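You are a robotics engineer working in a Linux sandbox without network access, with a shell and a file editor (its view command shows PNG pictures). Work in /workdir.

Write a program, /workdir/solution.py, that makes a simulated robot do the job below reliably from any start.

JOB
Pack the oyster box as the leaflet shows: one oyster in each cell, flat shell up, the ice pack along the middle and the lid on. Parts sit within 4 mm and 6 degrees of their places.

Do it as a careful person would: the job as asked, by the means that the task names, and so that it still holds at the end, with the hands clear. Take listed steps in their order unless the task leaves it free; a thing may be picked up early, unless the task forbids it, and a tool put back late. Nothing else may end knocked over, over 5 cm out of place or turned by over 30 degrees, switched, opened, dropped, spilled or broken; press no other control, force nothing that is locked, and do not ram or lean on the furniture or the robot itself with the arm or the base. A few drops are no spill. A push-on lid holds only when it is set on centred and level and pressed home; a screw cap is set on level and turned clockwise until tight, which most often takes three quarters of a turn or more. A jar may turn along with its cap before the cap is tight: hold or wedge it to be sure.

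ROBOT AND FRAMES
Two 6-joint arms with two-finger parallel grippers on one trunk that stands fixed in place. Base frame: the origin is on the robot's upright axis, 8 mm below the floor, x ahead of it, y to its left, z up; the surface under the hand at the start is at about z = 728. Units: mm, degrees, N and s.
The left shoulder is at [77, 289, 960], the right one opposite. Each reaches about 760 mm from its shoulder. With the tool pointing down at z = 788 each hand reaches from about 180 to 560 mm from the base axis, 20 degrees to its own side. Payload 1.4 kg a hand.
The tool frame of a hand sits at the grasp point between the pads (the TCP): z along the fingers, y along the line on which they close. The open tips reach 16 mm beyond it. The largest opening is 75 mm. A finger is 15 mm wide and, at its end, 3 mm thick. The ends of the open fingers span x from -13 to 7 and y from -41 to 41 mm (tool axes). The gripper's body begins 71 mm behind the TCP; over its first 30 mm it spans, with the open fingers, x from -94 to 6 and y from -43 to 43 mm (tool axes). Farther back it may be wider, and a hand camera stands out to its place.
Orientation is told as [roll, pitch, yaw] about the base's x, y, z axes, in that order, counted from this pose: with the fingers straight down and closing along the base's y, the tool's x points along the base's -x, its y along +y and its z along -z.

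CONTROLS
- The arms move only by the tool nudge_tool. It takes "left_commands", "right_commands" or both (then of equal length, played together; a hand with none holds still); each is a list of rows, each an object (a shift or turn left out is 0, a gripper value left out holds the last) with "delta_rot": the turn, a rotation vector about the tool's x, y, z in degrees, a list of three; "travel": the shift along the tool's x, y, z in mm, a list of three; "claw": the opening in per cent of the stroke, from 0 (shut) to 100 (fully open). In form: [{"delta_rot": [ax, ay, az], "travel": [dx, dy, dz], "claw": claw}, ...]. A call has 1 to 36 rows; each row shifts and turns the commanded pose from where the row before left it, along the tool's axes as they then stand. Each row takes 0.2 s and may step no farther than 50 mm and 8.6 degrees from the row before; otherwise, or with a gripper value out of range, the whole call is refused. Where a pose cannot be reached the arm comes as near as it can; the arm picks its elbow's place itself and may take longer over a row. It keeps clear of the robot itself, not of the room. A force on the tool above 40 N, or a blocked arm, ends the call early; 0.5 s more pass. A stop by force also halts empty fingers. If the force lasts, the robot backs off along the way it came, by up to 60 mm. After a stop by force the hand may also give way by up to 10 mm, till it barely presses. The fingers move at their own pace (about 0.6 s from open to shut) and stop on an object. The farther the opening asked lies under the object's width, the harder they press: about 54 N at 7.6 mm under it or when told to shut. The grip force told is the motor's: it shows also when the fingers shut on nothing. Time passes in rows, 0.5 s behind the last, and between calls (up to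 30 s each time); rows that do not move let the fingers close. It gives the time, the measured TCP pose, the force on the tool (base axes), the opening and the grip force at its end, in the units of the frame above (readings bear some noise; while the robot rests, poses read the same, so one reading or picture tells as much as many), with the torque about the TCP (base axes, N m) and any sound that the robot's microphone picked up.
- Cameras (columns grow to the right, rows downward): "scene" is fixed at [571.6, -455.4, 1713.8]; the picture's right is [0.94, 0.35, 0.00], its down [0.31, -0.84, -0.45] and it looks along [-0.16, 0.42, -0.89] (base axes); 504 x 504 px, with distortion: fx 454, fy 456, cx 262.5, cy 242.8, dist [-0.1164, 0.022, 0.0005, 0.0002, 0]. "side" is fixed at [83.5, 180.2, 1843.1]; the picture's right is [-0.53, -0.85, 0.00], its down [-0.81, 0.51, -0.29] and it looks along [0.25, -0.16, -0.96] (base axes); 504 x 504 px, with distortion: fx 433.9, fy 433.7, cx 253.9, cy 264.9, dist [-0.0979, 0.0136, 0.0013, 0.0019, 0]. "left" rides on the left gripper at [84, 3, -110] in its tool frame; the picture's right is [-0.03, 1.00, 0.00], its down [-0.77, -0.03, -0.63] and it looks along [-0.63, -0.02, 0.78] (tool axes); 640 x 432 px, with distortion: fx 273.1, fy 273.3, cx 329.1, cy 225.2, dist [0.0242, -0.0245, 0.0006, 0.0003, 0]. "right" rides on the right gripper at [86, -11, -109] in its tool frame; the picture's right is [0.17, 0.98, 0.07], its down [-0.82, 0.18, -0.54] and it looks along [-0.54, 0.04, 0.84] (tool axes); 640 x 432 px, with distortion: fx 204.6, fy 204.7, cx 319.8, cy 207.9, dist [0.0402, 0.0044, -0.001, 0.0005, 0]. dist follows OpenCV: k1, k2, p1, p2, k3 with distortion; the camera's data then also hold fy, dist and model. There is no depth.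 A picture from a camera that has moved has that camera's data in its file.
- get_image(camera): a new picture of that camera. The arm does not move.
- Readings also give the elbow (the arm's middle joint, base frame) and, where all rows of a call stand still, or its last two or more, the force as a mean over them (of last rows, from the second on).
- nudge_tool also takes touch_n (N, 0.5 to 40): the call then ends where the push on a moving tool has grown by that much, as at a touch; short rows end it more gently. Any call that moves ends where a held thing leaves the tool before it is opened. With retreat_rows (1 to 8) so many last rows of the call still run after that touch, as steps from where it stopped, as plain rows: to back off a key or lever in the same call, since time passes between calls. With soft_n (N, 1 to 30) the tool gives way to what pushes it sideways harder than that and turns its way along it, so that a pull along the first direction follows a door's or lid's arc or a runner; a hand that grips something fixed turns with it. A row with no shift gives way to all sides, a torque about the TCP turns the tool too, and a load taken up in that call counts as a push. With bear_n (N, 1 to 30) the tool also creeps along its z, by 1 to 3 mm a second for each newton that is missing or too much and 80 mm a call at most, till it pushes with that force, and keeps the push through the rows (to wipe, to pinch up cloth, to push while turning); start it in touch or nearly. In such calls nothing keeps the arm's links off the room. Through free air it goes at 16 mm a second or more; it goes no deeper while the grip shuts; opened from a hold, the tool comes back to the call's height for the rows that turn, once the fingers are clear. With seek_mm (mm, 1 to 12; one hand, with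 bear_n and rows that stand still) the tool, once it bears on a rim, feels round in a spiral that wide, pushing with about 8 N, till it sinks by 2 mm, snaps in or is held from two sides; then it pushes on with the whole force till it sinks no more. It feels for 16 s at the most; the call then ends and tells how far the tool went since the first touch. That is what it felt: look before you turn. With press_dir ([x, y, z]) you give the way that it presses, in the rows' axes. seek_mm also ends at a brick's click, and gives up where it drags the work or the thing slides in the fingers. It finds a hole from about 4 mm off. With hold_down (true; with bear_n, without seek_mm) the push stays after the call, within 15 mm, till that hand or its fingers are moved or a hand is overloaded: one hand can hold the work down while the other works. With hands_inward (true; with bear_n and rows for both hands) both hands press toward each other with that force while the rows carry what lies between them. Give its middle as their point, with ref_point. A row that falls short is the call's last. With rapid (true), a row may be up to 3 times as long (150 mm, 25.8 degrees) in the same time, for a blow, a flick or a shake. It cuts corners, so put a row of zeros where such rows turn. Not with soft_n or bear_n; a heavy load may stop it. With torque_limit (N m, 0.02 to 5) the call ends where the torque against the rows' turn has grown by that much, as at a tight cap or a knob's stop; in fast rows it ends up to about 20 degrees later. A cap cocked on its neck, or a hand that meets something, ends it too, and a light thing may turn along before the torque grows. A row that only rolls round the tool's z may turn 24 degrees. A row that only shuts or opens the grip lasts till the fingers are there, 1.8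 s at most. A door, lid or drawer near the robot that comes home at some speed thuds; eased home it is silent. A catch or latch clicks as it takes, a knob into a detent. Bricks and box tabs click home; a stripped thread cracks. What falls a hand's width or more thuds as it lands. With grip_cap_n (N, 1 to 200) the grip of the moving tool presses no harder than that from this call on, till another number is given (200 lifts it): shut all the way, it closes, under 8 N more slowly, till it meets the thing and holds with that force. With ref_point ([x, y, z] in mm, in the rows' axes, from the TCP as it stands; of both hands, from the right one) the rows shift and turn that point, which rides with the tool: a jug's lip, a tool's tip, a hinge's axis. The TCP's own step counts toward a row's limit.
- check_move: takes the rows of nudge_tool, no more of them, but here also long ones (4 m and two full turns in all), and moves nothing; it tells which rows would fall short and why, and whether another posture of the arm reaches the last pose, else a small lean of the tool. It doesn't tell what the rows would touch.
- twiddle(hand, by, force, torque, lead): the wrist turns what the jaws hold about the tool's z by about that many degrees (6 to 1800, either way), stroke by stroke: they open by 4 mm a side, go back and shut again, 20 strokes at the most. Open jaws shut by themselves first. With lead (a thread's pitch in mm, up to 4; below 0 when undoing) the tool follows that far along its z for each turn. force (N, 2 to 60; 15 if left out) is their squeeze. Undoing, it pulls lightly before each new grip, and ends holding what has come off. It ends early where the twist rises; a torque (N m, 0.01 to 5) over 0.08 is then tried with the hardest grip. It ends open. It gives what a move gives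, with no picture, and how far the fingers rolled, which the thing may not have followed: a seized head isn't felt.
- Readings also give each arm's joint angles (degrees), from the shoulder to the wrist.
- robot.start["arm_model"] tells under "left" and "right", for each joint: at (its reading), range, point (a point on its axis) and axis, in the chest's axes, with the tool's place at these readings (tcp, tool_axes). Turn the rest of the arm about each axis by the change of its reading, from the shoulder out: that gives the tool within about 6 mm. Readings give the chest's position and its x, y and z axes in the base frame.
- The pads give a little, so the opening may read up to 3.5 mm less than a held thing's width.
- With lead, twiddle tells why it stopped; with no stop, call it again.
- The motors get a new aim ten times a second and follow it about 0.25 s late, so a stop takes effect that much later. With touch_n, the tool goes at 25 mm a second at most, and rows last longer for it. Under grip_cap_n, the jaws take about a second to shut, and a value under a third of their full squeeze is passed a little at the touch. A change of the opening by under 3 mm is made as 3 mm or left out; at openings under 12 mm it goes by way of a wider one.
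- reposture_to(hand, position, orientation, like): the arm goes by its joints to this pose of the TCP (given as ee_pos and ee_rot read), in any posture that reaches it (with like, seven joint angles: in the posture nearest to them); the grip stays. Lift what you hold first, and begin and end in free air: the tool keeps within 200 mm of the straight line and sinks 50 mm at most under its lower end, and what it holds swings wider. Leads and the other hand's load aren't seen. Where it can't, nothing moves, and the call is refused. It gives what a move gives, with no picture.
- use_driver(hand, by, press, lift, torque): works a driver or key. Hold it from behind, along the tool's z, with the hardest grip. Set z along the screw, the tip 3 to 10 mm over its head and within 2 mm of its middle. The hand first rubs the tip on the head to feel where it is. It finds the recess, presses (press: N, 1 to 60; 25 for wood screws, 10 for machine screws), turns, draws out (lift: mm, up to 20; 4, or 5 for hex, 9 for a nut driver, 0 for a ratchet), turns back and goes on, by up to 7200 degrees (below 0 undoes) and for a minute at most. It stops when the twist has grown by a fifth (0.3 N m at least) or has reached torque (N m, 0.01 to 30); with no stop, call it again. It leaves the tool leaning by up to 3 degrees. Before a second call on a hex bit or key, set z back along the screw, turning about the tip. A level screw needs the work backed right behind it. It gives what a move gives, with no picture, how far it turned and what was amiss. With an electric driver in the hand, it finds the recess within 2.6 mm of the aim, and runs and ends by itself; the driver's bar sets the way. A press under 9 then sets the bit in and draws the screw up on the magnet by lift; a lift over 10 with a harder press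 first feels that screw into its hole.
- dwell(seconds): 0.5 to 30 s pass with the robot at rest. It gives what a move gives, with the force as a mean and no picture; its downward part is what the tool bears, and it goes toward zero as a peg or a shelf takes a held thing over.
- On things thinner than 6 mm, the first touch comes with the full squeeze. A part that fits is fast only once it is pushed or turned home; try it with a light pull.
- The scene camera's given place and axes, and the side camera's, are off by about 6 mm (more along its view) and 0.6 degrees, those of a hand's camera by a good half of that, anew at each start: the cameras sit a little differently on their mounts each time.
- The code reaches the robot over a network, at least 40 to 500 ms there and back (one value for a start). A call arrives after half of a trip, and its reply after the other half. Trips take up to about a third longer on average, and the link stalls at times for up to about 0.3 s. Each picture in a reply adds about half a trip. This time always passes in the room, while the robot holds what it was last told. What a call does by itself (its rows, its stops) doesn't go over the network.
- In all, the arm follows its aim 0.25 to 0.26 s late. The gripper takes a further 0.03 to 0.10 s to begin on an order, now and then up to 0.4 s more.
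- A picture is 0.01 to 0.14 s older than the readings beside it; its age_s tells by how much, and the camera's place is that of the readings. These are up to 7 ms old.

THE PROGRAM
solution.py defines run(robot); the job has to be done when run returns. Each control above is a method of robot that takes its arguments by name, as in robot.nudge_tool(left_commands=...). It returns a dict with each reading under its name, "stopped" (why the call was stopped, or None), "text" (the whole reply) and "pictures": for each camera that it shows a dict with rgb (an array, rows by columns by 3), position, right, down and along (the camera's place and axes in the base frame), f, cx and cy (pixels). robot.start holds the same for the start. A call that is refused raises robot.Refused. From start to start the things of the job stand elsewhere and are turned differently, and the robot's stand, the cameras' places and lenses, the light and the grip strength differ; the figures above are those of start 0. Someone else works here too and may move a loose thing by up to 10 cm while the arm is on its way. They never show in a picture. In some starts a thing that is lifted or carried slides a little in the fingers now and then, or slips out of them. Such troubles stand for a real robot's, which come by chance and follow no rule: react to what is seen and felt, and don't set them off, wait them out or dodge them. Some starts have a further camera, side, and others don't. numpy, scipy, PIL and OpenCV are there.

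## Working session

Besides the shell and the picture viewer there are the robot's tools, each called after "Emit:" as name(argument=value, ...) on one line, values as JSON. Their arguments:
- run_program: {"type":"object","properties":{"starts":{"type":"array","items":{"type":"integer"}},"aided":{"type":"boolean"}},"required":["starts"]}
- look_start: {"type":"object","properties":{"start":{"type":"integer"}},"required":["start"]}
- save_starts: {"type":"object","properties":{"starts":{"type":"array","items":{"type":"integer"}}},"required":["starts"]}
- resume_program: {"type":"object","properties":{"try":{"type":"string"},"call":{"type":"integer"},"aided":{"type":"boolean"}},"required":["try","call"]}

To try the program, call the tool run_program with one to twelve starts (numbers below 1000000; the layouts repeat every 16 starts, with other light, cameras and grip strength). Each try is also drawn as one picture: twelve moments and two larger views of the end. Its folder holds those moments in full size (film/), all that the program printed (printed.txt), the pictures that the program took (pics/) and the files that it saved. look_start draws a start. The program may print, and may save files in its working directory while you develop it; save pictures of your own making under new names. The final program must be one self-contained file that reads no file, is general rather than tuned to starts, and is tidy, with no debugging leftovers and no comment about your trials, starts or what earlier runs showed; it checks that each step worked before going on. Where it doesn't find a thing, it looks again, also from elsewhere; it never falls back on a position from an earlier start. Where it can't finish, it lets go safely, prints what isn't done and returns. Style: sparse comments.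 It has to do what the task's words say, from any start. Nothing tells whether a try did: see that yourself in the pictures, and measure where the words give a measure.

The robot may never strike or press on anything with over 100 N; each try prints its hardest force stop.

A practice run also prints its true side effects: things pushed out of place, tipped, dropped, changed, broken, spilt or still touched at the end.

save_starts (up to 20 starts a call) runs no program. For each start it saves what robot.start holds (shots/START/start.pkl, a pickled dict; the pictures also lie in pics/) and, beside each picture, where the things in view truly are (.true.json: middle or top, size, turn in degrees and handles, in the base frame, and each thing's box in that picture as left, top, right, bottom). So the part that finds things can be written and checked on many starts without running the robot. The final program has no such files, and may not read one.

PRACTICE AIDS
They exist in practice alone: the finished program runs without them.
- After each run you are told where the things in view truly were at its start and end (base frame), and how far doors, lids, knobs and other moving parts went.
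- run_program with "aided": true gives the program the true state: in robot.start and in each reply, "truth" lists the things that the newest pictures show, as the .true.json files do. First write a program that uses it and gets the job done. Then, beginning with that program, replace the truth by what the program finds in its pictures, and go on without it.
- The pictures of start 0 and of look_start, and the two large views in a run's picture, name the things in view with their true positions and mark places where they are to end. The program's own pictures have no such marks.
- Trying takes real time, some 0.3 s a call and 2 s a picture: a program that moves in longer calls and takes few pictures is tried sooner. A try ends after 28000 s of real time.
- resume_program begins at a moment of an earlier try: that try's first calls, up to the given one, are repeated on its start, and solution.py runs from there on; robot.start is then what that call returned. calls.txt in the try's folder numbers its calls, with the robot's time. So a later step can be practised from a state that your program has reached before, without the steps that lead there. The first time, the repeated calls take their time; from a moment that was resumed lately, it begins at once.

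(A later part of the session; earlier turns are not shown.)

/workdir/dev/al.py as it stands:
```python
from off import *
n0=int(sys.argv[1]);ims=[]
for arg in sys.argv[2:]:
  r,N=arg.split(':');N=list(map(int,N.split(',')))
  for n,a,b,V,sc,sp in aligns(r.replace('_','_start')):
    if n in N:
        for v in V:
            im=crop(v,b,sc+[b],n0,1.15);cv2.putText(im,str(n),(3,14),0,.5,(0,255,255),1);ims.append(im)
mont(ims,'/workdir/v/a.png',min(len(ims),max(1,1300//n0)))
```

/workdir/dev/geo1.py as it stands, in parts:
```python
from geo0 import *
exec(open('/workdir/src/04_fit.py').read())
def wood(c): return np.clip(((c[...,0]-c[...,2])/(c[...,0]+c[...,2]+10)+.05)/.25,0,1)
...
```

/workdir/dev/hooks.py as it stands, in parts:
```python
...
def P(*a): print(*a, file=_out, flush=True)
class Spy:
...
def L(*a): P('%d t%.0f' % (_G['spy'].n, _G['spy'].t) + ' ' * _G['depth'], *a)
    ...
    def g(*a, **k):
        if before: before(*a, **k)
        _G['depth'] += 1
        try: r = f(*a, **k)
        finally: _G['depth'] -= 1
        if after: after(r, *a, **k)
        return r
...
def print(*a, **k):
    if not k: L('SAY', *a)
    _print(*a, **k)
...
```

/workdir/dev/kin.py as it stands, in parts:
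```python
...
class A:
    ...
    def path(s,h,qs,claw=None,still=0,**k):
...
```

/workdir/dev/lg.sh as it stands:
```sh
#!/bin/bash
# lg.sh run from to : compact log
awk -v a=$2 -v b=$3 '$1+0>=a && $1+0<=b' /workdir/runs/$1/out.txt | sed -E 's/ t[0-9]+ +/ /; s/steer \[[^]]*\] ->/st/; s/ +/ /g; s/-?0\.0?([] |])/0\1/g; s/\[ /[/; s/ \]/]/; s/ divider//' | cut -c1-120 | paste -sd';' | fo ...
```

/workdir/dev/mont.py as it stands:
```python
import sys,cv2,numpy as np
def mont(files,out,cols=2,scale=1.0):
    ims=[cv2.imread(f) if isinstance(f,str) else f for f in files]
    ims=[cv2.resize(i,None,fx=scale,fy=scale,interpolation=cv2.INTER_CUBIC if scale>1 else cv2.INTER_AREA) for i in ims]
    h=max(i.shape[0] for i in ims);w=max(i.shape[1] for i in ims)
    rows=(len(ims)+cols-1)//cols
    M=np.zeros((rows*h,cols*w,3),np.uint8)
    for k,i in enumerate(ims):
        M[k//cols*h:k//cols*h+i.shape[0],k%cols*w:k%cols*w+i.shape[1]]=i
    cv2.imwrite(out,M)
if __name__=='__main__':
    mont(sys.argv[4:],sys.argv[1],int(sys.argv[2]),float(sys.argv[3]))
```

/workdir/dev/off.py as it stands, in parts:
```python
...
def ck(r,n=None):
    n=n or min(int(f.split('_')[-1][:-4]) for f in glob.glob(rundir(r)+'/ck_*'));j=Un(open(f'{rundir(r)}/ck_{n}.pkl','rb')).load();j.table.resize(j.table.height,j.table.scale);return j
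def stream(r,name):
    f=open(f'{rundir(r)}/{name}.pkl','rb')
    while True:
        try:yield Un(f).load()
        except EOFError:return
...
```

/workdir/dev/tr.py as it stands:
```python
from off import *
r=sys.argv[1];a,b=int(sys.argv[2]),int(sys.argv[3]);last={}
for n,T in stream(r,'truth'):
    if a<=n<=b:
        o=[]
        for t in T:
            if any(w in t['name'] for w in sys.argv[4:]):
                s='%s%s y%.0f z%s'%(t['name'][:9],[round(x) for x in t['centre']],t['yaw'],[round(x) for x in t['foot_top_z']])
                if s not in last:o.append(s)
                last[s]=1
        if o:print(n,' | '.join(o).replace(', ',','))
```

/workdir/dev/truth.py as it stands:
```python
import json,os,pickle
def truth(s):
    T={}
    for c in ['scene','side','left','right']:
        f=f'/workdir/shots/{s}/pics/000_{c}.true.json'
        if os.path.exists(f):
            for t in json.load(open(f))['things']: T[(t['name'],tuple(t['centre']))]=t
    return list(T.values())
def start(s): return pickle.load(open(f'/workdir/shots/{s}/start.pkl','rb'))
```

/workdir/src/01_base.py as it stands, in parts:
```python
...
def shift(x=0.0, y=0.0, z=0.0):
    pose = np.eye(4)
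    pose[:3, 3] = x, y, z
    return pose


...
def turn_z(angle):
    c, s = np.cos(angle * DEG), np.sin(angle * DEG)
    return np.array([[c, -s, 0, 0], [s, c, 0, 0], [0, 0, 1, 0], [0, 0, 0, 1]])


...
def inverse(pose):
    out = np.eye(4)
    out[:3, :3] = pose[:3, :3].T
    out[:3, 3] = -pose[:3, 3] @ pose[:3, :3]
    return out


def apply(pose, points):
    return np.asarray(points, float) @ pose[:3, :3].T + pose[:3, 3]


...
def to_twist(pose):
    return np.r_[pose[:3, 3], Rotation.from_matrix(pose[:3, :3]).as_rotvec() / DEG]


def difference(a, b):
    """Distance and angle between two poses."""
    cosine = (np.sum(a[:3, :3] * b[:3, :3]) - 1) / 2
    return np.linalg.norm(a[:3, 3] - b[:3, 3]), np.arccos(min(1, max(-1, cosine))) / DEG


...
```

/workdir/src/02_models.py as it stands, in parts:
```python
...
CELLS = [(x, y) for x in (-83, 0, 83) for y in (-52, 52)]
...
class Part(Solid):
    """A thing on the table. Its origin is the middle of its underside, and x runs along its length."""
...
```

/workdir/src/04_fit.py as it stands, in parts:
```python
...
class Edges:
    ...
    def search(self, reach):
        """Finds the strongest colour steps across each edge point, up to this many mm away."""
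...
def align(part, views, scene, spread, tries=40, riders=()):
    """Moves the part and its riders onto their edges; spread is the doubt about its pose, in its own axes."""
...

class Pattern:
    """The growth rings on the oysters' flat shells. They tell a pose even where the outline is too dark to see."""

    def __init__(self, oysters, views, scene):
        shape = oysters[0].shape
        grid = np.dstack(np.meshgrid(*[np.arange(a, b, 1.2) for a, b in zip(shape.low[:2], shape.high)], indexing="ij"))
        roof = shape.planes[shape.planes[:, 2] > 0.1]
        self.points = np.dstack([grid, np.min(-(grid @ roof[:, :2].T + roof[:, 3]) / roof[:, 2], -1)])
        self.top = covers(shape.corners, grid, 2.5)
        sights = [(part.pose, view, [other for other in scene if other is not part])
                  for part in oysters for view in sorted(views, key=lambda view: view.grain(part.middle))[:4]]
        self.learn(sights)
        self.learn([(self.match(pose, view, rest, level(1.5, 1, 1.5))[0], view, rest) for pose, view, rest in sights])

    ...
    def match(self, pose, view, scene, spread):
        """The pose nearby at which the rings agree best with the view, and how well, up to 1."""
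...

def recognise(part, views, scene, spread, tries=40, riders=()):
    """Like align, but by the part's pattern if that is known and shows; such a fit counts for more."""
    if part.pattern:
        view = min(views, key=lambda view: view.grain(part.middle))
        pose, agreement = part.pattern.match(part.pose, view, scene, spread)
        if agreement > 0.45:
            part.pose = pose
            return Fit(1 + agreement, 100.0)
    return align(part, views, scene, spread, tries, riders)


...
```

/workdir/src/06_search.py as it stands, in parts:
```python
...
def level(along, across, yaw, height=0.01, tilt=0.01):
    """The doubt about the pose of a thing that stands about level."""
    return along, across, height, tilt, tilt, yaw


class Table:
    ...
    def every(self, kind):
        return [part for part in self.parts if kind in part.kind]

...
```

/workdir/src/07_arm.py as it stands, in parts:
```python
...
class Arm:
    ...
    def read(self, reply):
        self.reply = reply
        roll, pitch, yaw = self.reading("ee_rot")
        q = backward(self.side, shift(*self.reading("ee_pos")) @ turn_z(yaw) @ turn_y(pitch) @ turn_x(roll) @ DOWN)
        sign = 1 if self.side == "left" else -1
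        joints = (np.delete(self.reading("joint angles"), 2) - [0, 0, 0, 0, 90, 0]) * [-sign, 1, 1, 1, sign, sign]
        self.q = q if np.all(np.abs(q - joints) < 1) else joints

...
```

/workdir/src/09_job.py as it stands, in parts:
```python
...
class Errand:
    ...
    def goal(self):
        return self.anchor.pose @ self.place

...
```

```bash
cd /workdir/dev && export OMP_NUM_THREADS=1 OPENBLAS_NUM_THREADS=1 && cat > ld.py <<'EOF'
import re,glob,sys,numpy as np
np.set_printoptions(precision=1,suppress=True,linewidth=200)
num=lambda s:np.array(list(map(float,re.findall(r'-?\d+\.?\d*',s))))
R=[]
for r in sorted(glob.glob('/workdir/runs/'+sys.argv[2]+'*')):
    for blk in open(r+'/out.txt').read().split('PUT ')[1:]:
        if not blk.startswith(sys.argv[1]) or 'RELEASE' not in blk or ' box ' not in blk.split('RELEASE')[0]:continue
        a,b=blk.split('RELEASE',1);L=a.split('\n');I=[i for i,l in enumerate(L) if 'press' in l]
        if not I or '->' not in L[I[0]-1]:continue
        st=num(L[I[0]-1].split('->')[1]);pr=num(L[I[0]].split('moved')[1]);rel=num(b.split('\n')[0])
        m=re.search(r'align#\d+ '+sys.argv[1]+r' [\d.]+ \d+ (\[.*\])',b);aft=num(m[1]) if m else np.zeros(6)
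        R.append((len(I),np.hypot(*st[:2]),st[2],np.hypot(*pr[:2]),pr[2],np.hypot(*(st+pr)[:2]),(st+pr)[2],np.hypot(*rel[:2]),rel[2],abs(aft[0]),abs(aft[1]),np.hypot(*(rel+aft)[:2])))
R=np.array(R);print(len(R),np.bincount(R[:,0].astype(int)));print('n st_xy st_z pr_xy pr_z sum_xy sum_z rel_xy rel_z aft_x aft_y final')
print(np.percentile(R,[5,25,50,75,90,97,100],axis=0))
for k in range(1,5):print(k,R[R[:,0]==k][:,[7,11]].mean(0))
EOF
python3 ld.py oyster 02; python3 ld.py "ice pack" 02; python3 bt.py 022
```

```text
113 [ 0 50 22 10 31]
n st_xy st_z pr_xy pr_z sum_xy sum_z rel_xy rel_z aft_x aft_y final
[[ 1.   0.4 -0.3  0.2 -3.3  0.4 -0.8  0.4 -1.2  0.   0.   0.4]
 [ 1.   0.7  0.3  0.6 -1.2  0.9  0.   0.7 -0.5  0.5  0.2  1. ]
 [ 2.   1.3  0.9  1.  -0.2  1.4  0.4  1.1  0.1  0.9  0.4  1.6]
 [ 4.   1.9  1.8  1.6  0.1  2.1  1.   1.3  0.7  1.5  0.7  2.1]
 [ 4.   2.6  2.8  2.8  0.3  2.9  1.6  2.4  1.3  2.1  1.3  3.1]
 [ 4.   3.3  4.   4.   0.7  3.6  2.3  3.5  1.8  2.9  2.6  4.5]
 [ 4.   4.2  5.   4.8  2.4  4.9  3.3  5.8  3.3  7.8  3.7  7.4]]
1 [0.8 1.5]
2 [0.8 1.9]
3 [1.2 1.2]
4 [2.3 2.3]
18 [0 7 3 1 7]
n st_xy st_z pr_xy pr_z sum_xy sum_z rel_xy rel_z aft_x aft_y final
[[ 1.   0.3 -1.2  0.2 -2.   0.3 -1.7  0.4 -1.8  0.1  0.   0.4]
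 [ 1.   0.6 -0.4  0.4 -0.9  1.  -1.4  0.8 -1.4  0.1  0.1  0.8]
 [ 2.   1.1  0.2  0.9 -0.6  1.6 -0.6  1.1 -0.9  0.4  0.1  1.2]
 [ 4.   1.2  0.8  2.4 -0.5  2.9  0.1  2.1  0.1  0.8  0.2  2.3]
 [ 4.   1.4  1.4  3.1 -0.1  3.4  1.   3.8  1.   1.2  0.3  3.4]
 [ 4.   1.9  2.4  3.5  1.8  3.6  2.6  4.1  3.   1.5  0.5  3.6]
 [ 4.   2.5  2.7  3.5  3.7  3.8  3.9  4.3  4.8  1.6  0.7  3.8]]
1 [0.8 1.2]
2 [0.9 0.7]
3 [0.4 0.4]
4 [2.9 2.7]Traceback (most recent call last):
  File "/workdir/dev/bt.py", line 23, in <module>
    print(r,'k%.3f/%.3f'%(k,s),' | '.join(out))
                            ^
NameError: name 's' is not defined. Did you mean: 'os'?
```

```bash
cd /workdir/dev && export OMP_NUM_THREADS=1 OPENBLAS_NUM_THREADS=1 && cat bt.py; mv ../runs/022_start42 ../runs/x022_start42; python3 bt.py 022 | sed -E 's/ +/ /g'
```

```text
"""believed vs true offsets of things in the box, at the last checkpoint before the lid"""
from off import *
for d in sum([sorted(glob.glob(f'/workdir/runs/{r}*')) for r in sys.argv[1:]],[]):
    r=os.path.basename(d);TT=list(stream(r,'truth'));ns=sorted(int(f.split('_')[-1][:-4]) for f in glob.glob(d+'/ck_*'))
    for n in ns:
        j=ck(r,n)
        if 'oyster' not in j.left_to_do:break
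    box=j.table.the('box');k=j.table.scale;out=[]
    for p in j.table.every('oyster'):
        if not j.planner.in_box(p.pose):continue
        es=[]
        for m,tt in TT:
            b=[t for t in tt if t['name']=='oyster box'];o=[t for t in tt if t['name']=='cupped oyster']
            if m<n-1 or not b or not o:continue
            b=b[0];B=shift(*b['centre'])@turn_z(b['yaw']);s=(b['size'][0]+b['size'][1])/474
            if B[:3,0]@box.pose[:3,0]<0:B=B@turn_z(180)
            rel=inverse(box.pose)@p.pose;c=min(((x,y,a) for x,y in CELLS for a in(90,-90)),key=lambda c:sum(difference(shift(c[0]*k,c[1]*k)@turn_z(c[2]),rel)))
            be=to_twist(inverse(shift(c[0]*k,c[1]*k)@turn_z(c[2]))@rel)[[0,1,5]]
            for t in o:
                e=to_twist(inverse(B@shift(c[0]*s,c[1]*s)@turn_z(c[2]))@shift(*t['centre'])@turn_z(t['yaw']-90))[[0,1,5]]
                if np.hypot(*e[:2])<30:es.append(e);sz=t['size']
        if es:out.append('%.0f,%.0f,%.0f'%tuple(be)+'/%.1f,%.1f,%.0f'%tuple(np.median(es,0))+' L%.0f'%(max(sz)/s))
    print(r,'k%.3f/%.3f'%(k,s),' | '.join(out))
022_start44 k0.953/0.949 3,0,0/1.3,0.5,-0 L82 | -1,-0,0/-1.3,0.5,-0 L82 | -2,0,1/-2.5,1.0,1 L82 | -1,0,-0/-1.1,0.8,-0 L82 | -2,-1,-1/-2.5,-0.8,-1 L82 | 1,1,1/0.2,1.3,1 L82
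022_start53 k0.936/0.935 -0,-0,-0/-0.9,0.2,0 L82 | 0,1,0/0.2,0.7,0 L82 | 0,-0,0/0.3,-0.5,1 L82 | -1,-0,1/-1.1,0.1,1 L82 | 0,-0,0/-0.4,-0.5,0 L82 | -2,0,-0/-2.1,0.5,0 L82
022_start54 k0.925/0.924 2,-0,-0/2.4,-0.0,-1 L82 | -1,0,0/-0.6,0.8,0 L82 | -3,0,0/-2.8,0.8,0 L82 | 2,0,-0/0.8,0.2,0 L82 | -1,-1,1/-2.4,0.0,0 L82 | -1,0,-1/-3.0,1.1,-1 L82
022_start55 k1.054/1.051 1,0,0/0.6,-0.7,0 L82 | -0,0,0/-1.2,-0.1,0 L82 | 1,0,0/-1.0,-0.7,0 L82 | 2,-0,-0/1.4,-0.3,0 L82 | 1,-1,0/0.3,-0.9,1 L82 | 1,-0,0/0.5,-0.1,1 L82
022_start56 k0.939/0.939 -0,1,-0/0.3,1.0,0 L82 | -0,1,-0/-0.8,1.1,1 L82 | -1,-1,-0/-2.8,-0.8,1 L82 | 1,-1,-0/1.2,-0.4,0 L82 | -0,-1,-0/-0.6,-1.8,0 L82 | 1,1,-1/0.6,0.2,-1 L82
022_start57 k0.964/0.960 0,1,0/0.5,1.5,0 L82 | -1,1,0/-1.3,-0.2,0 L82 | 0,-2,2/0.3,-1.8,1 L82 | -1,1,-0/-0.9,0.1,-1 L82 | 0,-2,0/-0.1,-1.1,0 L82 | 1,1,1/-0.5,1.5,0 L82
022_start58 k0.935/0.935 -2,1,1/-2.5,1.8,2 L82 | -2,0,0/-2.4,0.8,0 L82 | 1,2,-0/0.7,1.7,0 L82 | 0,0,-0/-0.5,1.4,0 L82 | 1,-0,0/-0.2,0.6,1 L82 | 1,1,-0/0.9,0.8,0 L82
```

```bash
cd /workdir/dev && export OMP_NUM_THREADS=1 OPENBLAS_NUM_THREADS=1 && cat > ld2.py <<'EOF'
import re,glob,sys,numpy as np
np.set_printoptions(precision=2,suppress=True,linewidth=200)
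num=lambda s:np.array(list(map(float,re.findall(r'-?\d+\.?\d*',s))))
R=[]
for r in sorted(glob.glob('/workdir/runs/'+sys.argv[1]+'*')):
    for blk in open(r+'/out.txt').read().split('PUT ')[1:]:
        if not blk.startswith('oyster') or 'RELEASE' not in blk or ' box ' not in blk.split('RELEASE')[0]:continue
        a,b=blk.split('RELEASE',1);rel=num(b.split('\n')[0])
        m=re.search(r'align#\d+ box [\d.]+ \d+ (\[.*\])\n.*align#\d+ oyster 1[\d.]+ \d+ (\[.*\])',b)
        if m:R.append((*rel,*num(m[2]),*num(m[1])))
R=np.array(R);R=R[np.abs(R[:,6:8]).max(1)<5]
for k,cols in((6,[0,4]),(7,[1,3])):
    A=np.c_[R[:,cols],np.ones(len(R))];c=np.linalg.lstsq(A,R[:,k],rcond=None)[0];print(k,c,R[:,k].std(),(R[:,k]-A@c).std(),R[:,cols].std(0))
EOF
python3 ld2.py 02;python3 ld2.py 022; cat pl.py; python3 pl.py oyster 022 | cut -c1-150 | tail -32
```

```text
6 [-0.02  0.11 -0.19] 1.2906524092805285 1.2863814869428918 [1.27 0.84]
7 [-0.44  0.11 -0.09] 0.8868799932623238 0.7957241106763817 [0.91 1.03]
6 [-0.02  0.28 -0.15] 1.2922579291904366 1.2668590353878442 [1.52 0.86]
7 [-0.25  0.04 -0.01] 0.7654627095569204 0.740952558201323 [0.78 0.84]
"""placements: grasp, gaps, believed and true offsets"""
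from off import *
import re
kind=sys.argv[1]
for d in sum([sorted(glob.glob(f'/workdir/runs/{r}*')) for r in sys.argv[2:]],[]):
    Ls=open(d+'/out.txt').read().split('\n');T=dict(stream(os.path.basename(d),'truth'));print(os.path.basename(d))
    for i,l in enumerate(Ls):
        m=re.match(r'(\d+) t\d+ +GRIP (\w+) '+kind+r' \[(.*?)\] (.*) to \[(.*?)\]',l)
        if not m:continue
        j=next((k for k in range(i+1,len(Ls)) if 'GRIP' in Ls[k] or 'END' in Ls[k]),len(Ls));seg=Ls[i:j]
        h=[k for k,x in enumerate(seg) if ' height ' in x]
        if not h:continue
        aft=seg[h[-1]:];al=[x for x in aft if re.search('align#\d+ '+kind,x)]
        if not al:continue
        n=int(al[0].split()[0]);g=np.array(m[5].split(),float);fr=np.array(m[3].split(),float)
        tt=T.get(n,[])+T.get(n-1,[]);b=[t for t in tt if t['name']=='oyster box'];o=[t for t in tt if KIND.get(t['name'],t['name'])==kind]
        if not b or not o:continue
        b=b[0];B=shift(*b['centre'])@turn_z(b['yaw']);s=(b['size'][0]+b['size'][1])/474
        if np.linalg.norm(g[:2]-B[:2,3])>130:continue
        o=min(o,key=lambda t:np.linalg.norm(np.array(t['centre'][:2])-g[:2]));O=shift(*o['centre'])@turn_z(o['yaw']-90*(kind=='oyster'))
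        G=min((B@shift(x*s,y*s)@turn_z(a) for x,y in(CELLS if kind=='oyster' else[(0,0)]) for a in(0,90,180,270)),key=lambda G:sum(difference(G,O)))
        e=to_twist(inverse(G)@O)[[0,1,5]]
        held=re.search(r'gap 0.0 -> ([\d.]+)','\n'.join(seg))[1];gaps=re.findall(r'gap ([\d.]+) -> ([\d.]+)','\n'.join(aft))
        gaps=[x for x in gaps if x[0]!='75.0']
        c=np.array(re.search(r'\[(.*)\]',al[0])[1].split(),float)[[0,1,5]]
        print(n,m[2][0],'re' if np.linalg.norm(fr-g)<25 else '  ','out' if abs((inverse(B)@G)[0,3])>10 else 'mid',m[4][4:],'h'+seg[h[-1]].split()[-1],'open',' '.join('%.1f'%(float(y)-float(held)) for x,y in gaps),'chg %.0f %.0f %.0f'%tuple(c),'true %.0f %.0f %.0f'%tuple(e))
508 l re out p-5 r-4 h-0.4 open 5.0 chg 0 -0 0 true -2 -2 1
594 l    out p-5 r4 h0.1 open 5.0 chg 0 0 0 true -1 -0 0
022_start55
230 l    out p-5 r4 h2.3 open 6.8 chg -0 -0 0 true 0 -0 0
258 l    out p0 r4 h-0.1 open 4.9 chg 0 0 -0 true 2 -0 0
284 l    mid p-15 r0 h1.1 open 9.1 chg -0 0 0 true 2 1 0
313 r    out p-25 r-4 h0.1 open 4.2 chg 0 0 0 true 3 2 0
337 l re out p-0 r-4 h1.3 open 6.8 chg -0 0 -0 true 1 1 0
375 r    mid p-35 r0 h-0.3 open 7.2 chg 0 0 0 true 2 -1 1
414 l    out p-30 r-8 h2.4 open 4.6 chg -0 0 -0 true -1 1 0
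022_start56
200 r    out p-5 r4 h0.4 open 5.0 chg 0 -0 0 true -1 0 0
227 l    out p0 r4 h-0.6 open 5.0 chg 0 -0 -1 true -2 -0 -1
253 r    mid p-5 r0 h0.1 open 10.0 chg 0 -0 -0 true 1 -0 0
277 r    out p-10 r4 h0.8 open 5.0 chg 0 -0 0 true 2 0 0
340 l    out p-5 r4 h0.7 open 5.0 chg -1 0 -1 true -1 0 1
392 l    mid p0 r0 h-0.2 open 7.1 chg 0 -0 -0 true -0 -1 0
022_start57
199 r    out p-5 r4 h0.9 open 5.1 chg 0 -0 -0 true -2 -0 0
228 l    out p-5 r4 h0.6 open 5.1 chg -0 0 0 true -0 1 0
251 r    mid p-5 r0 h2.0 open 7.2 chg -0 0 -0 true -1 0 -1
304 l    out p-5 r4 h0.6 open 5.1 chg 0 0 0 true 0 0 -1
366 l    out p0 r-4 h-0.3 open 5.1 chg 0 0 0 true 1 1 1
414 l    mid p-5 r0 h1.9 open 7.2 chg 0 -0 0 true -0 -0 0
022_start58
247 r    out p-5 r4 h0.3 open 5.0 chg 1 0 -1 true -1 0 0
268 r    mid p-5 r0 h-0.7 open 7.0 chg 1 0 -0 true -2 -0 0
294 l    out p-10 r-4 h0.1 open 4.8 chg -0 -0 0 true 0 -0 0
331 r    out p-10 r-4 h-1.4 open 4.8 chg 1 0 0 true -8 -2 0
353 r re out p-15 r-4 h0.2 open 4.8 chg 1 -1 2 true -2 1 2
388 l    mid p-30 r0 h-0.4 open 8.0 chg 0 0 0 true 1 1 0
443 l    out p-15 r4 h-1.4 open 4.8 chg -0 0 -0 true 1 1 0/workdir/dev/pl.py:13: SyntaxWarning: invalid escape sequence '\d'
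  aft=seg[h[-1]:];al=[x for x in aft if re.search('align#\d+ '+kind,x)]
```

```bash
cd /workdir/dev && export OMP_NUM_THREADS=1 OPENBLAS_NUM_THREADS=1 && cat > ld3.py <<'EOF'
"""believed vs true oyster offsets before and after release"""
from off import *
import re
num=lambda s:np.array(list(map(float,re.findall(r'-?\d+\.?\d*',s))))
R=[]
def terr(tt,g):
    b=[t for t in tt if t['name']=='oyster box'];o=[t for t in tt if t['name']=='cupped oyster']
    if not b or not o:return
    b=b[0];B=shift(*b['centre'])@turn_z(b['yaw']);s=(b['size'][0]+b['size'][1])/474
    o=min(o,key=lambda t:np.linalg.norm(np.array(t['centre'][:2])-g[:2]));O=shift(*o['centre'])@turn_z(o['yaw']-90)
    if np.linalg.norm(O[:2,3]-g[:2])>25:return
    G=min((B@shift(x*s,y*s)@turn_z(a) for x,y in CELLS for a in(90,270)),key=lambda G:sum(difference(G,O)))
    return to_twist(inverse(G)@O)[:2]
for d in sum([sorted(glob.glob(f'/workdir/runs/{r}*')) for r in sys.argv[1:]],[]):
    r=os.path.basename(d);T=dict(stream(r,'truth'))
    for blk in open(d+'/out.txt').read().split('PUT ')[1:]:
        if not blk.startswith('oyster') or 'RELEASE' not in blk or ' box ' not in blk.split('RELEASE')[0]:continue
        m0=re.search(r'(\d+) t\d+ +RELEASE (.*)',blk);m=re.search(r'(\d+) t\d+ +align#\d+ box [\d.]+ \d+ (\[.*\])\n.*align#\d+ oyster 1[\d.]+ \d+ (\[.*\])\n.* ck',blk[m0.end():])
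        if not m:continue
        j=ck(r,int(m[1]));e=j.errand;g=e.goal[:3,3];a=terr(T.get(int(m0[1]),[]),g);b=terr(T.get(int(m[1]),[]),g)
        if a is None or b is None:continue
        sg=np.sign(e.holding[0,0]);bel=to_twist(inverse(e.goal)@e.part.pose)[:2]
        R.append(np.r_[(num(m0[2])[:2]-a)*sg,(bel-b)*sg,(b-a)*sg,a*sg,b*sg,sg,e.arm.side=='left',int(r[-2:])])
        if np.abs(b-a).max()>2:print(r,m0[1],a,b)
R=np.array(R);print(len(R),'bel-true before | after | true move | true before | true after   (x toward the camera)')
for n,m in(('left',R[:,11]>0),('right',R[:,11]<1),('sg+',R[:,10]>0),('sg-',R[:,10]<0)):print(n,m.sum(),np.median(R[m,:10],0),'\n   sd',R[m,:10].std(0))
print(np.corrcoef(R[:,0],R[:,2])[0,1],np.percentile(np.hypot(R[:,8],R[:,9]),[50,75,90,95,100]))
EOF
python3 ld3.py 021 022
```

```text
021_start51 345 [3.92 0.05] [ 8.61 -1.97]
021_start52 303 [-0.08 -0.62] [-0.86 -2.71]
022_start54 508 [-1.89 -1.8 ] [-2.97  1.06]
022_start57 304 [0.3  0.21] [-0.08 -2.67]
74 bel-true before | after | true move | true before | true after   (x toward the camera)
left 53 [-0.89 -0.01 -0.32  0.17  0.    0.    0.8   0.13  0.73  0.18] 
   sd [1.23 0.74 0.72 0.49 0.87 1.03 1.64 1.05 1.92 1.17]
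right 21 [-1.37 -0.1  -0.33  0.05  0.    0.    1.54  0.03  1.19  0.03] 
   sd [1.46 1.32 0.49 0.56 0.72 0.49 2.07 1.05 1.81 0.76]
sg+ 38 [-0.71  0.22  0.05  0.15  0.    0.    0.84 -0.06  0.6  -0.03] 
   sd [1.22 0.96 0.65 0.51 0.95 0.7  1.45 0.92 1.85 0.82]
sg- 36 [-1.32 -0.26 -0.46 -0.05  0.    0.    1.06  0.14  1.    0.28] 
   sd [1.26 0.81 0.53 0.5  0.68 1.09 2.11 1.15 1.98 1.26]
0.34505147129560837 [1.5  2.39 3.49 4.06 8.83]
```

```bash
cd /workdir/dev && export OMP_NUM_THREADS=1 OPENBLAS_NUM_THREADS=1 && cat > ld4.py <<'EOF'
from off import *
import re
R=[];CASES=[]
def tb(tt):
    b=[t for t in tt if t['name']=='oyster box'];return shift(*b[0]['centre'])@turn_z(b[0]['yaw']) if b else None
for d in sum([sorted(glob.glob(f'/workdir/runs/{r}*')) for r in sys.argv[1:]],[]):
    r=os.path.basename(d);T=dict(stream(r,'truth'));A={x[0]:x for x in stream(r,'aligns')}
    for blk in open(d+'/out.txt').read().split('PUT ')[1:]:
        if not blk.startswith('oyster') or 'RELEASE' not in blk or ' box ' not in blk.split('RELEASE')[0]:continue
        blk=blk.split(' ck')[0];I=[(int(a),int(b)) for a,b in re.findall(r'(\d+) t\d+ +align#(\d+) box',blk)]
        if 'SAY' in blk or len(I)<4:continue
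        I=[I[0],I[1],I[-2],I[-1]];B=[tb(T.get(n,[])) for n,k in I]
        if any(b is None for b in B):continue
        j=ck(r,I[-1][0]);e=j.errand;sg=np.sign(e.holding[0,0]);S=np.array([sg,sg,1]);GD=A[I[-1][1]][4]@e.place;row=[]
        for (n,k),b in zip(I[:3],B):row+=list(to_twist(inverse(GD)@B[-1]@inverse(b)@A[k][4]@e.place)[:3]*S)
        row+=list(to_twist(inverse(A[I[-1][1]+1][4])@A[I[2][1]+1][4])[:3]*S);R.append(row+[e.arm.side=='left'])
R=np.array(R);print(len(R),'cell at top | at 14 | down | oyster down; all relative to the fits after release')
for m in(R[:,-1]>0,R[:,-1]<1):print(np.median(R[m],0),'\n',R[m].std(0))
EOF
python3 ld4.py 021 022
```

```text
74 cell at top | at 14 | down | oyster down; all relative to the fits after release
[-0.02  0.13 -0.38 -0.41 -0.03 -0.42 -0.31  0.1  -0.42 -0.91 -0.06  0.04  1.  ] 
 [0.78 0.59 0.7  0.65 0.71 0.73 0.76 0.69 0.79 1.32 1.15 0.8  0.  ]
[ 0.07 -0.06 -0.19  0.2   0.06 -0.1  -0.05  0.05 -0.06 -1.01 -0.06 -0.1   0.  ] 
 [0.96 1.09 0.6  1.02 1.02 0.53 0.87 1.43 0.61 1.23 0.91 1.26 0.  ]
```

```bash
cd /workdir/dev && export OMP_NUM_THREADS=1 OPENBLAS_NUM_THREADS=1 && cat > ld5.py <<'EOF'
from off import *
import re
src=open('/workdir/src/04_fit.py').read();src=src[src.index('class Pattern'):src.index('def recognise')].replace('/ roof[:, 2], -1)])','/ roof[:, 2], -1)+DZ+SL*grid[...,0]])').replace('class Pattern','class Pat2');exec(src)
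def dec(V):
    for v in V:
        if v.rgb.ndim<3:v.rgb=cv2.imdecode(v.rgb,1)[...,::-1].copy()
    return V
OPT=eval(sys.argv[1]);R={o:[] for o in OPT}
for d in sum([sorted(glob.glob(f'/workdir/runs/{r}*')) for r in sys.argv[2:]],[]):
    r=os.path.basename(d);A={x[0]:x for x in stream(r,'aligns')};j=ck(r);V=dec(next(stream(r,'views')));P={}
    for DZ,SL in OPT:P[DZ,SL]=Pat2(j.table.every('oyster'),V,j.table.parts)
    for blk in open(d+'/out.txt').read().split('PUT ')[1:]:
        if not blk.startswith('oyster') or 'RELEASE' not in blk or ' box ' not in blk.split('RELEASE')[0]:continue
        blk=blk.split(' ck')[0];I=[int(b) for b in re.findall(r'align#(\d+) box',blk)]
        if 'SAY' in blk or len(I)<4:continue
        for o in OPT:
            X=[];ag=[]
            for k in I[-2:]:
                n,s,kind,a,b,W,sc,sp=A[k+1];v=dec(W)[0];p0=A[I[-1]+1][4]
                p,g=P[o].match(p0,v,[Part(x,s,q) for x,q in sc],np.array(level(2,2,2,.3,.5)));X.append(p);ag.append(g)
            sg=np.sign(apply(inverse(p),v.eye)[0]);t=to_twist(inverse(X[1])@X[0]);R[o].append((t[0]*sg,t[1],t[2],*ag,sg,to_twist(inverse(p0)@X[1])[0]*sg))
for o in OPT:
    E=np.array(R[o]);E=E[E[:,3]>.45]
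    for m in(E[:,5]>0,E[:,5]<0):print(o,m.sum(),np.median(E[m],0),'mad',1.48*np.median(np.abs(E[m]-np.median(E[m],0)),0)[:3])
EOF
python3 ld5.py "[(0,0),(1,0),(2,0)]" 021 022 & python3 ld5.py "[(1,.03),(1,-.03)]" 021 022; wait
```

```text
(1, 0.03) 32 [-0.35 -0.    0.08  0.79  0.88  1.    0.28] mad [0.8  0.66 0.07]
(1, 0.03) 36 [-0.21  0.19 -0.04  0.77  0.85 -1.    0.62] mad [0.76 1.03 0.06]
(1, -0.03) 33 [-0.19  0.06 -0.03  0.77  0.89  1.    0.57] mad [0.73 0.76 0.1 ]
(1, -0.03) 36 [-0.26  0.19  0.06  0.77  0.87 -1.    0.53] mad [0.9  1.   0.07]
(0, 0) 32 [-0.72  0.05  0.08  0.8   0.89  1.    0.  ] mad [0.86 0.74 0.08]
(0, 0) 36 [-0.6   0.15  0.05  0.78  0.87 -1.    0.01] mad [0.81 0.96 0.08]
(1, 0) 32 [-0.22  0.01  0.02  0.79  0.89  1.    0.43] mad [0.82 0.74 0.06]
(1, 0) 36 [-0.22  0.13  0.01  0.79  0.87 -1.    0.55] mad [0.8  1.03 0.07]
(2, 0) 34 [ 0.21 -0.03 -0.02  0.77  0.89  1.    0.83] mad [1.02 0.96 0.09]
(2, 0) 36 [ 0.17  0.22 -0.03  0.79  0.87 -1.    1.11] mad [0.75 0.86 0.07]
```

```bash
cd /workdir/dev && grep -h "^37[1-6] " ../runs/022_start44/texts.txt | sed -E 's/right_.*//; s/left_(ft_torque|joint angles|elbow)[^|]*\|//g; s/left_//g' | cut -c1-230; grep -h -A1 " gap [1-9]" ../runs/02[0-9]*/out.txt | grep " gap [1-9]" | awk '{d=$4-$6; if (d>1.4 || p) print $1,$2,$4,$6,$8; p=(d>1.4)}' | paste -sd';'; python3 tr.py 022_start44 350 377 cupped box | cut -c1-200
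```

```text
371 get_image {'camera': 'left'} real 0.8 taken
372 nudge_tool {'commands': 1} real 3.9 time_s: 975.1 | ee_pos: [278.5, 327.5, 758.0] | ee_rot: [2.0, 5.5, 1.3] | contact_force: [0.0, 0.5, 0.4] | mean force: [0.74, -0.22, 0.65] |  finger_gap: 48.9 | gripper_force: 0.1 |   
373 nudge_tool {'commands': 1} real 1.4 time_s: 976.3 | ee_pos: [278.6, 327.6, 758.0] | ee_rot: [2.0, 5.5, 1.2] | contact_force: [3.0, 0.0, -0.5] | mean force: [1.84, 0.52, 0.71] |  finger_gap: 48.1 | gripper_force: 53.2 |   
374 nudge_tool {'commands': 9} real 2.6 time_s: 979.0 | ee_pos: [278.7, 326.4, 779.1] | ee_rot: [1.5, 5.4, 1.3] | contact_force: [1.3, 0.1, -1.4] |  finger_gap: 48.1 | gripper_force: 53.0 |   
375 nudge_tool {'commands': 10} real 2.5 time_s: 981.8 | ee_pos: [278.5, 327.2, 844.4] | ee_rot: [1.6, 5.6, 1.0] | contact_force: [1.1, 0.3, -0.5] |  finger_gap: 48.1 | gripper_force: 52.8 |   
376 nudge_tool {'commands': 1} real 0.9 time_s: 983.0 | ee_pos: [278.6, 326.7, 844.3] | ee_rot: [1.7, 5.5, 0.9] | contact_force: [2.4, 0.7, -0.5] | mean force: [1.71, 0.36, -1.36] |  finger_gap: 75.0 | gripper_force: 0.1 |   
292 t720 51.6 49.9 0;293 t721 48.6 49.9 0;346 t871 54.4 49.9 0;347 t872 48.9 49.7 6;332 t880 75.0 73.1 0;333 t881 72.0 73.1 0;372 t975 53.1 48.9 0;373 t976 47.9 48.1 53;403 t1044 75.0 72.9 0;404 t1045 71.9 72.9 0;471 t1396 51.6 50.0 0;472 t1398 48.6 50.0 0;646 t1913 75.0 73.5 0;647 t1914 72.0 73.5 0;455 t1100 75.0 73.3 0;456 t1101 72.0 73.3 0;331 t811 75.0 73.4 0;332 t812 72.0 73.4 0;393 t942 75.0 73.4 0;394 t943 72.0 73.4 0
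350 oyster bo[338,252,762] y-87 z[729,795] | cupped oy[382,334,746] y94 z[734,759] | cupped oy[470,-76,752] y141 z[739,764] | cupped oy[471,-174,752] y-100 z[739,764] | cupped oy[341,-42,752] y-119 z[
353 cupped oy[282,328,760] y93 z[747,773]
359 oyster bo[338,254,762] y-87 z[729,795] | cupped oy[382,336,746] y94 z[734,759] | cupped oy[386,256,746] y94 z[734,759] | cupped oy[288,328,747] y93 z[734,760]
371 cupped oy[386,257,746] y94 z[734,759]
377 oyster bo[338,255,762] y-86 z[729,795] | cupped oy[382,337,746] y94 z[734,759] | cupped oy[288,328,746] y92 z[734,759]
```

```bash
cd /workdir/dev && export OMP_NUM_THREADS=1 OPENBLAS_NUM_THREADS=1 && ./lg.sh 022_start44 668 705; python3 tr.py 022_start44 690 706 "ice pack" "oyster box"; python3 al.py 320 022_44:271,278
```

```text
672 align#273 box 0.90 1312 [0.6 -0.1 -1.5 0 0 0.1];672 align#274 ice pack 0.72 136 [-1.7 1.4 -0.6 1.5 0.1 0.5];672 align#275 ice pack 0.91 135 [1.1 -0.1 1.1 3. -0.9 -0.2];673 st [1.6 1.0 -0.2|0.4 -0.8 0.1];674 st [0.2 -2.3 -9.1|-1.0 0.2 0];674 height 4.9;676 align#276 box 0.87 1196 [2.2 0.7 0.2 0 0.1 0.3];676 align#277 ice pack 0.79 131 [-1.1 0.8 -1.7 0.8 1.2 0.6];676 align#278 ice pack 0.78 131 [0 0 -0.1 0.3 0 0];677 st [1.3 0.6 -0.2|0.2 0.4 -0.2];678 st [1.7 0.8 3.1|0.4 0.3 -0.1];679 st [0.8 1.8 3.2|0.8 0.6 0.2];680 st [0.6 1.0 0|0.4 0.7 0.1];682 press [0 0 -2.5] moved [-0.5 -1.1 -0.6|-0.3 -0.2 0.2];682 height -0.6;684 align#279 box 0.85 1177 [1.3 -1.9 -0.4 0.2 0 -0.2];684 align#280 ice pack 0.79 133 [0.3 -0.8 1.6 0.9 -1.3 -0.7];684 align#281 ice pack 0.80 133 [0.1 0 0 0.3 0 0];685 st [2.9 0 0.1|0.3 -0.4 -0.1];687 press [0 0 -2.5] moved [0.8 -1.8 -1.2|-0.3 0.1 0.3];687 height -1.1;689 align#282 box 0.89 1169 [0.5 -0.8 -1.9 0.1 0 -0.1];689 align#283 ice pack 0.80 132 [0.1 0 0.1 0.4 -0.2 0];689 align#284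 ice pack 0.80 132 [0 0 0 0.1 0 0];690 st [2.5 -0.4 -1.1|0.2 -0.3 -0.3];692 press [0 0 -2.5] moved [1.1 -1.1 -1.0|0 0 0.1];692 height -2.1;694 align#285 box 0.89 1165 [0.5 0.6 -0.1 0.1 -0.2 0];694 align#286 ice pack 0.84 134 [0.1 0 0.1 0.3 0 0];694 align#287 ice pack 0.84 134 [0 0 0 0.1 0 0];695 st [2.3 -0.7 -1.3|0 -0.1 -0.2];697 press [0 0 -2.5] moved [2.1 -0.9 -0.3|0.1 -0.1 0.1];697 height -1.6;699 align#288 box 0.89 1171 [0 -0.7 -2.5 0.2 0 0];699 align#289 ice pack 0.80 135 [0 0 0.1 0.1 -0.1 0];699 align#290 ice pack 0.80 135 [0 0 0 0.1 0 0];699 RELEASE [-1.5 -3.4 -1.8 -0.1 0 0];700 gap 75.0 -> 74.5 F 0;701 st [-0.7 -0.8 -1.8|0.3 0.6 0];702 st [0.2 0.9 1.7|0.1 -0.6 0.4];703 gap 75.0 -> 74.5 F 0;705 align#291 box 0.90 1454 [0.6 0.1 -1.4 -0.2 0 0];705 align#292 ice pack 0.82 179 [0.1 0.2 -1.2 0 -0.3 0.2];705 ck;705 MISFIT 0.92 ice pack [-1.4 -3.2 -1.2 0 -0.3 0.1];705 GRIP left ice pack [342. 254. 771.] x0 p0 r0 to [338. 255. 772.]
693 oyster bo[339,255,762] y-87 z[729,795] | ice pack[342,254,781] y93 z[772,789]
698 ice pack[342,255,780] y93 z[772,789]
```

View /workdir/v/a.png

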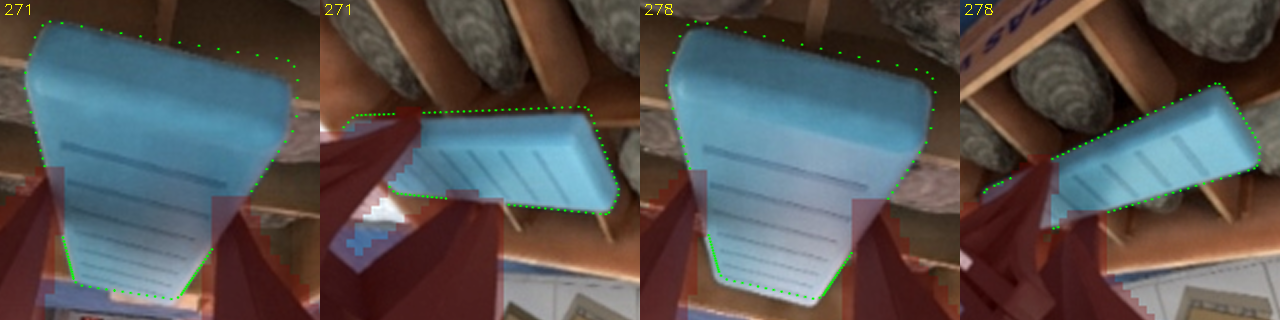

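```bash
cd /workdir/dev && export OMP_NUM_THREADS=1 OPENBLAS_NUM_THREADS=1 && cat > ip.py <<'EOF'
from off import *
import re
for d in sum([sorted(glob.glob(f'/workdir/runs/{r}*')) for r in sys.argv[1:]],[]):
    r=os.path.basename(d);txt=open(d+'/out.txt').read();W={}
    for blk in txt.split('GRIP ')[1:]:
        if 'ice pack' not in blk[:20] or 'PUT' not in blk:continue
        m=re.search(r'align#(\d+) ice pack ([\d.]+)',blk.split('PUT')[1])
        if m:W[int(m[1])]=re.search(r'x\S+ p\S+ r\S+',blk)[0]+' '+m[2]+' gap '+re.search(r'gap 0.0 -> (\S+)',blk)[1]
    for n,k,kind,a,b,V,sc,sp in stream(r,'aligns'):
        if n not in W:continue
        for v in V:v.rgb=cv2.imdecode(v.rgb,1)[...,::-1].copy()
        p=Part(kind,k,a);f=align(p,V,[Part(x,k,q) for x,q in sc],(2,1,1.2,4,1.5,1),80);print(r[-2:],W[n],'w%.1f'%(54*k),len(V),'-> %.2f'%f.share,to_twist(inverse(a)@p.pose).round(1))
EOF
python3 ip.py 018 02 | sed -E 's/ +/ /g'
```

```text
39 x-23 p-35 r0 0.77 gap 56.2 w56.7 1 -> 0.76 [ 3.3 0.3 0.6 -0.5 -0.1 -0.2]
39 x0 p-5 r0 0.77 gap 56.2 w56.7 2 -> 0.78 [ 3. 0.2 -1.6 0.2 0.1 0.1]
42 x-21 p-45 r0 0.75 gap 49.8 w50.4 2 -> 0.75 [-1.5 0.4 -0. 0.8 -0.4 -0.1]
42 x0 p-10 r0 0.95 gap 49.8 w50.4 2 -> 0.93 [ 0.3 0.4 -0.1 1.2 0.6 0.1]
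38 x-20 p-25 r-4 0.95 gap 49.9 w49.9 2 -> 0.94 [ 0.4 -0.5 2.2 2. 0.7 -2. ]
43 x-22 p-25 r-4 0.88 gap 55.1 w55.1 2 -> 0.87 [-0.2 0.7 0.9 4.4 -0.6 -0.3]
46 x23 p-20 r0 0.82 gap 54.8 w55.4 2 -> 0.83 [ 4.2 0.5 2.1 -0.1 0.2 0.3]
47 x-21 p-25 r0 0.84 gap 50.6 w51.1 1 -> 0.79 [ 1.4 0.3 -0.6 -0.3 0.3 -0.2]
47 x0 p0 r0 0.97 gap 50.6 w51.1 2 -> 0.97 [-0.7 0.1 2.2 -0.2 0.6 -0.2]
48 x0 p-15 r0 0.98 gap 54.1 w54.6 2 -> 0.98 [ 1. -0.3 -0.1 -0.9 -0.4 0.1]
49 x23 p-30 r0 0.97 gap 56.3 w56.9 2 -> 0.96 [-1.4 -0. 0.9 -0.1 0. -0.8]
51 x0 p-30 r4 0.95 gap 52.8 w52.9 2 -> 0.94 [-0.6 0.7 0.6 3.9 0.2 -0.1]
51 x0 p0 r0 0.98 gap 52.3 w52.9 2 -> 0.98 [-0.4 -0.3 -0.2 -1. -0.2 0.1]
52 x22 p-40 r0 0.79 gap 53.3 w53.8 2 -> 0.79 [-0.7 0.6 1. -0.4 -0. 0.2]
44 x-21 p-35 r-8 0.69 gap 51.7 w51.4 2 -> 0.92 [-1.2 1.4 0.8 7.2 -0.6 0.4]
44 x0 p0 r0 0.96 gap 50.6 w51.4 2 -> 0.94 [-0.6 -0.4 -0.7 -0.6 0.9 0.2]
53 x0 p5 r0 0.97 gap 49.9 w50.5 2 -> 0.95 [ 0.8 -0.1 -0.6 -0.1 -0.3 0.3]
54 x-20 p-30 r-4 0.95 gap 49.8 w50.0 2 -> 0.97 [ 1.2 1.7 0.8 4.4 -0. 1.1]
54 x0 p-5 r0 0.98 gap 49.5 w50.0 2 -> 0.98 [-0.2 -0. 0.3 0.8 0.4 0.1]
55 x-23 p-35 r0 0.88 gap 56.2 w56.9 1 -> 0.89 [-1.6 -0.1 0.4 -0.2 -0. -0.2]
55 x0 p-10 r0 0.81 gap 56.2 w56.9 2 -> 0.81 [-0.7 0.3 1.5 1.5 0.1 -0. ]
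56 x0 p-15 r-4 0.91 gap 50.6 w50.7 2 -> 0.93 [-1.5 0.9 1.7 4.6 0.4 -0.2]
57 x0 p-15 r0 0.96 gap 51.5 w52.0 2 -> 0.96 [-1. -0.2 1.1 -0.9 0.5 -0.1]
58 x-21 p-15 r0 0.95 gap 49.8 w50.5 2 -> 0.95 [-1.2 0.1 0.2 0.8 0.8 -0.1]
```

```bash
cd /workdir/dev && export OMP_NUM_THREADS=1 OPENBLAS_NUM_THREADS=1 && for r in 018_start39 021_start52 020_start46; do grep -A4 "PUT ice" ../runs/$r/out.txt | grep -m1 "align.*ice"; done; grep -A4 "PUT ice" ../runs/022_start55/out.txt | grep "align.*ice"
```

```text
495 t1205   align#166 ice pack 0.77 88 [ 3.3  0.2  0.6 -0.4 -0.1 -0.2]
558 t1408   align#185 ice pack 0.79 131 [-0.7  0.6  1.  -0.5 -0.1  0.2]
481 t1182   align#184 ice pack 0.82 141 [ 4.3  0.6  2.2 -0.2  0.2  0.3]
441 t1078   align#169 ice pack 0.88 84 [-1.5 -0.1  0.4 -0.1 -0.  -0.2]
441 t1078   align#170 ice pack 0.88 84 [-0. -0.  0. -0.  0. -0.]
474 t1143   align#179 ice pack 0.81 190 [-0.7  0.2  1.5  1.3  0.1  0. ]
474 t1143   align#180 ice pack 0.80 190 [-0.   0.   0.   0.2  0.  -0. ]
```

```bash
cd /workdir/dev && export OMP_NUM_THREADS=1 OPENBLAS_NUM_THREADS=1 && python3 al.py 320 018_39:166 021_52:185 020_46:184 022_55:169,179
```

```text
(no output)
```

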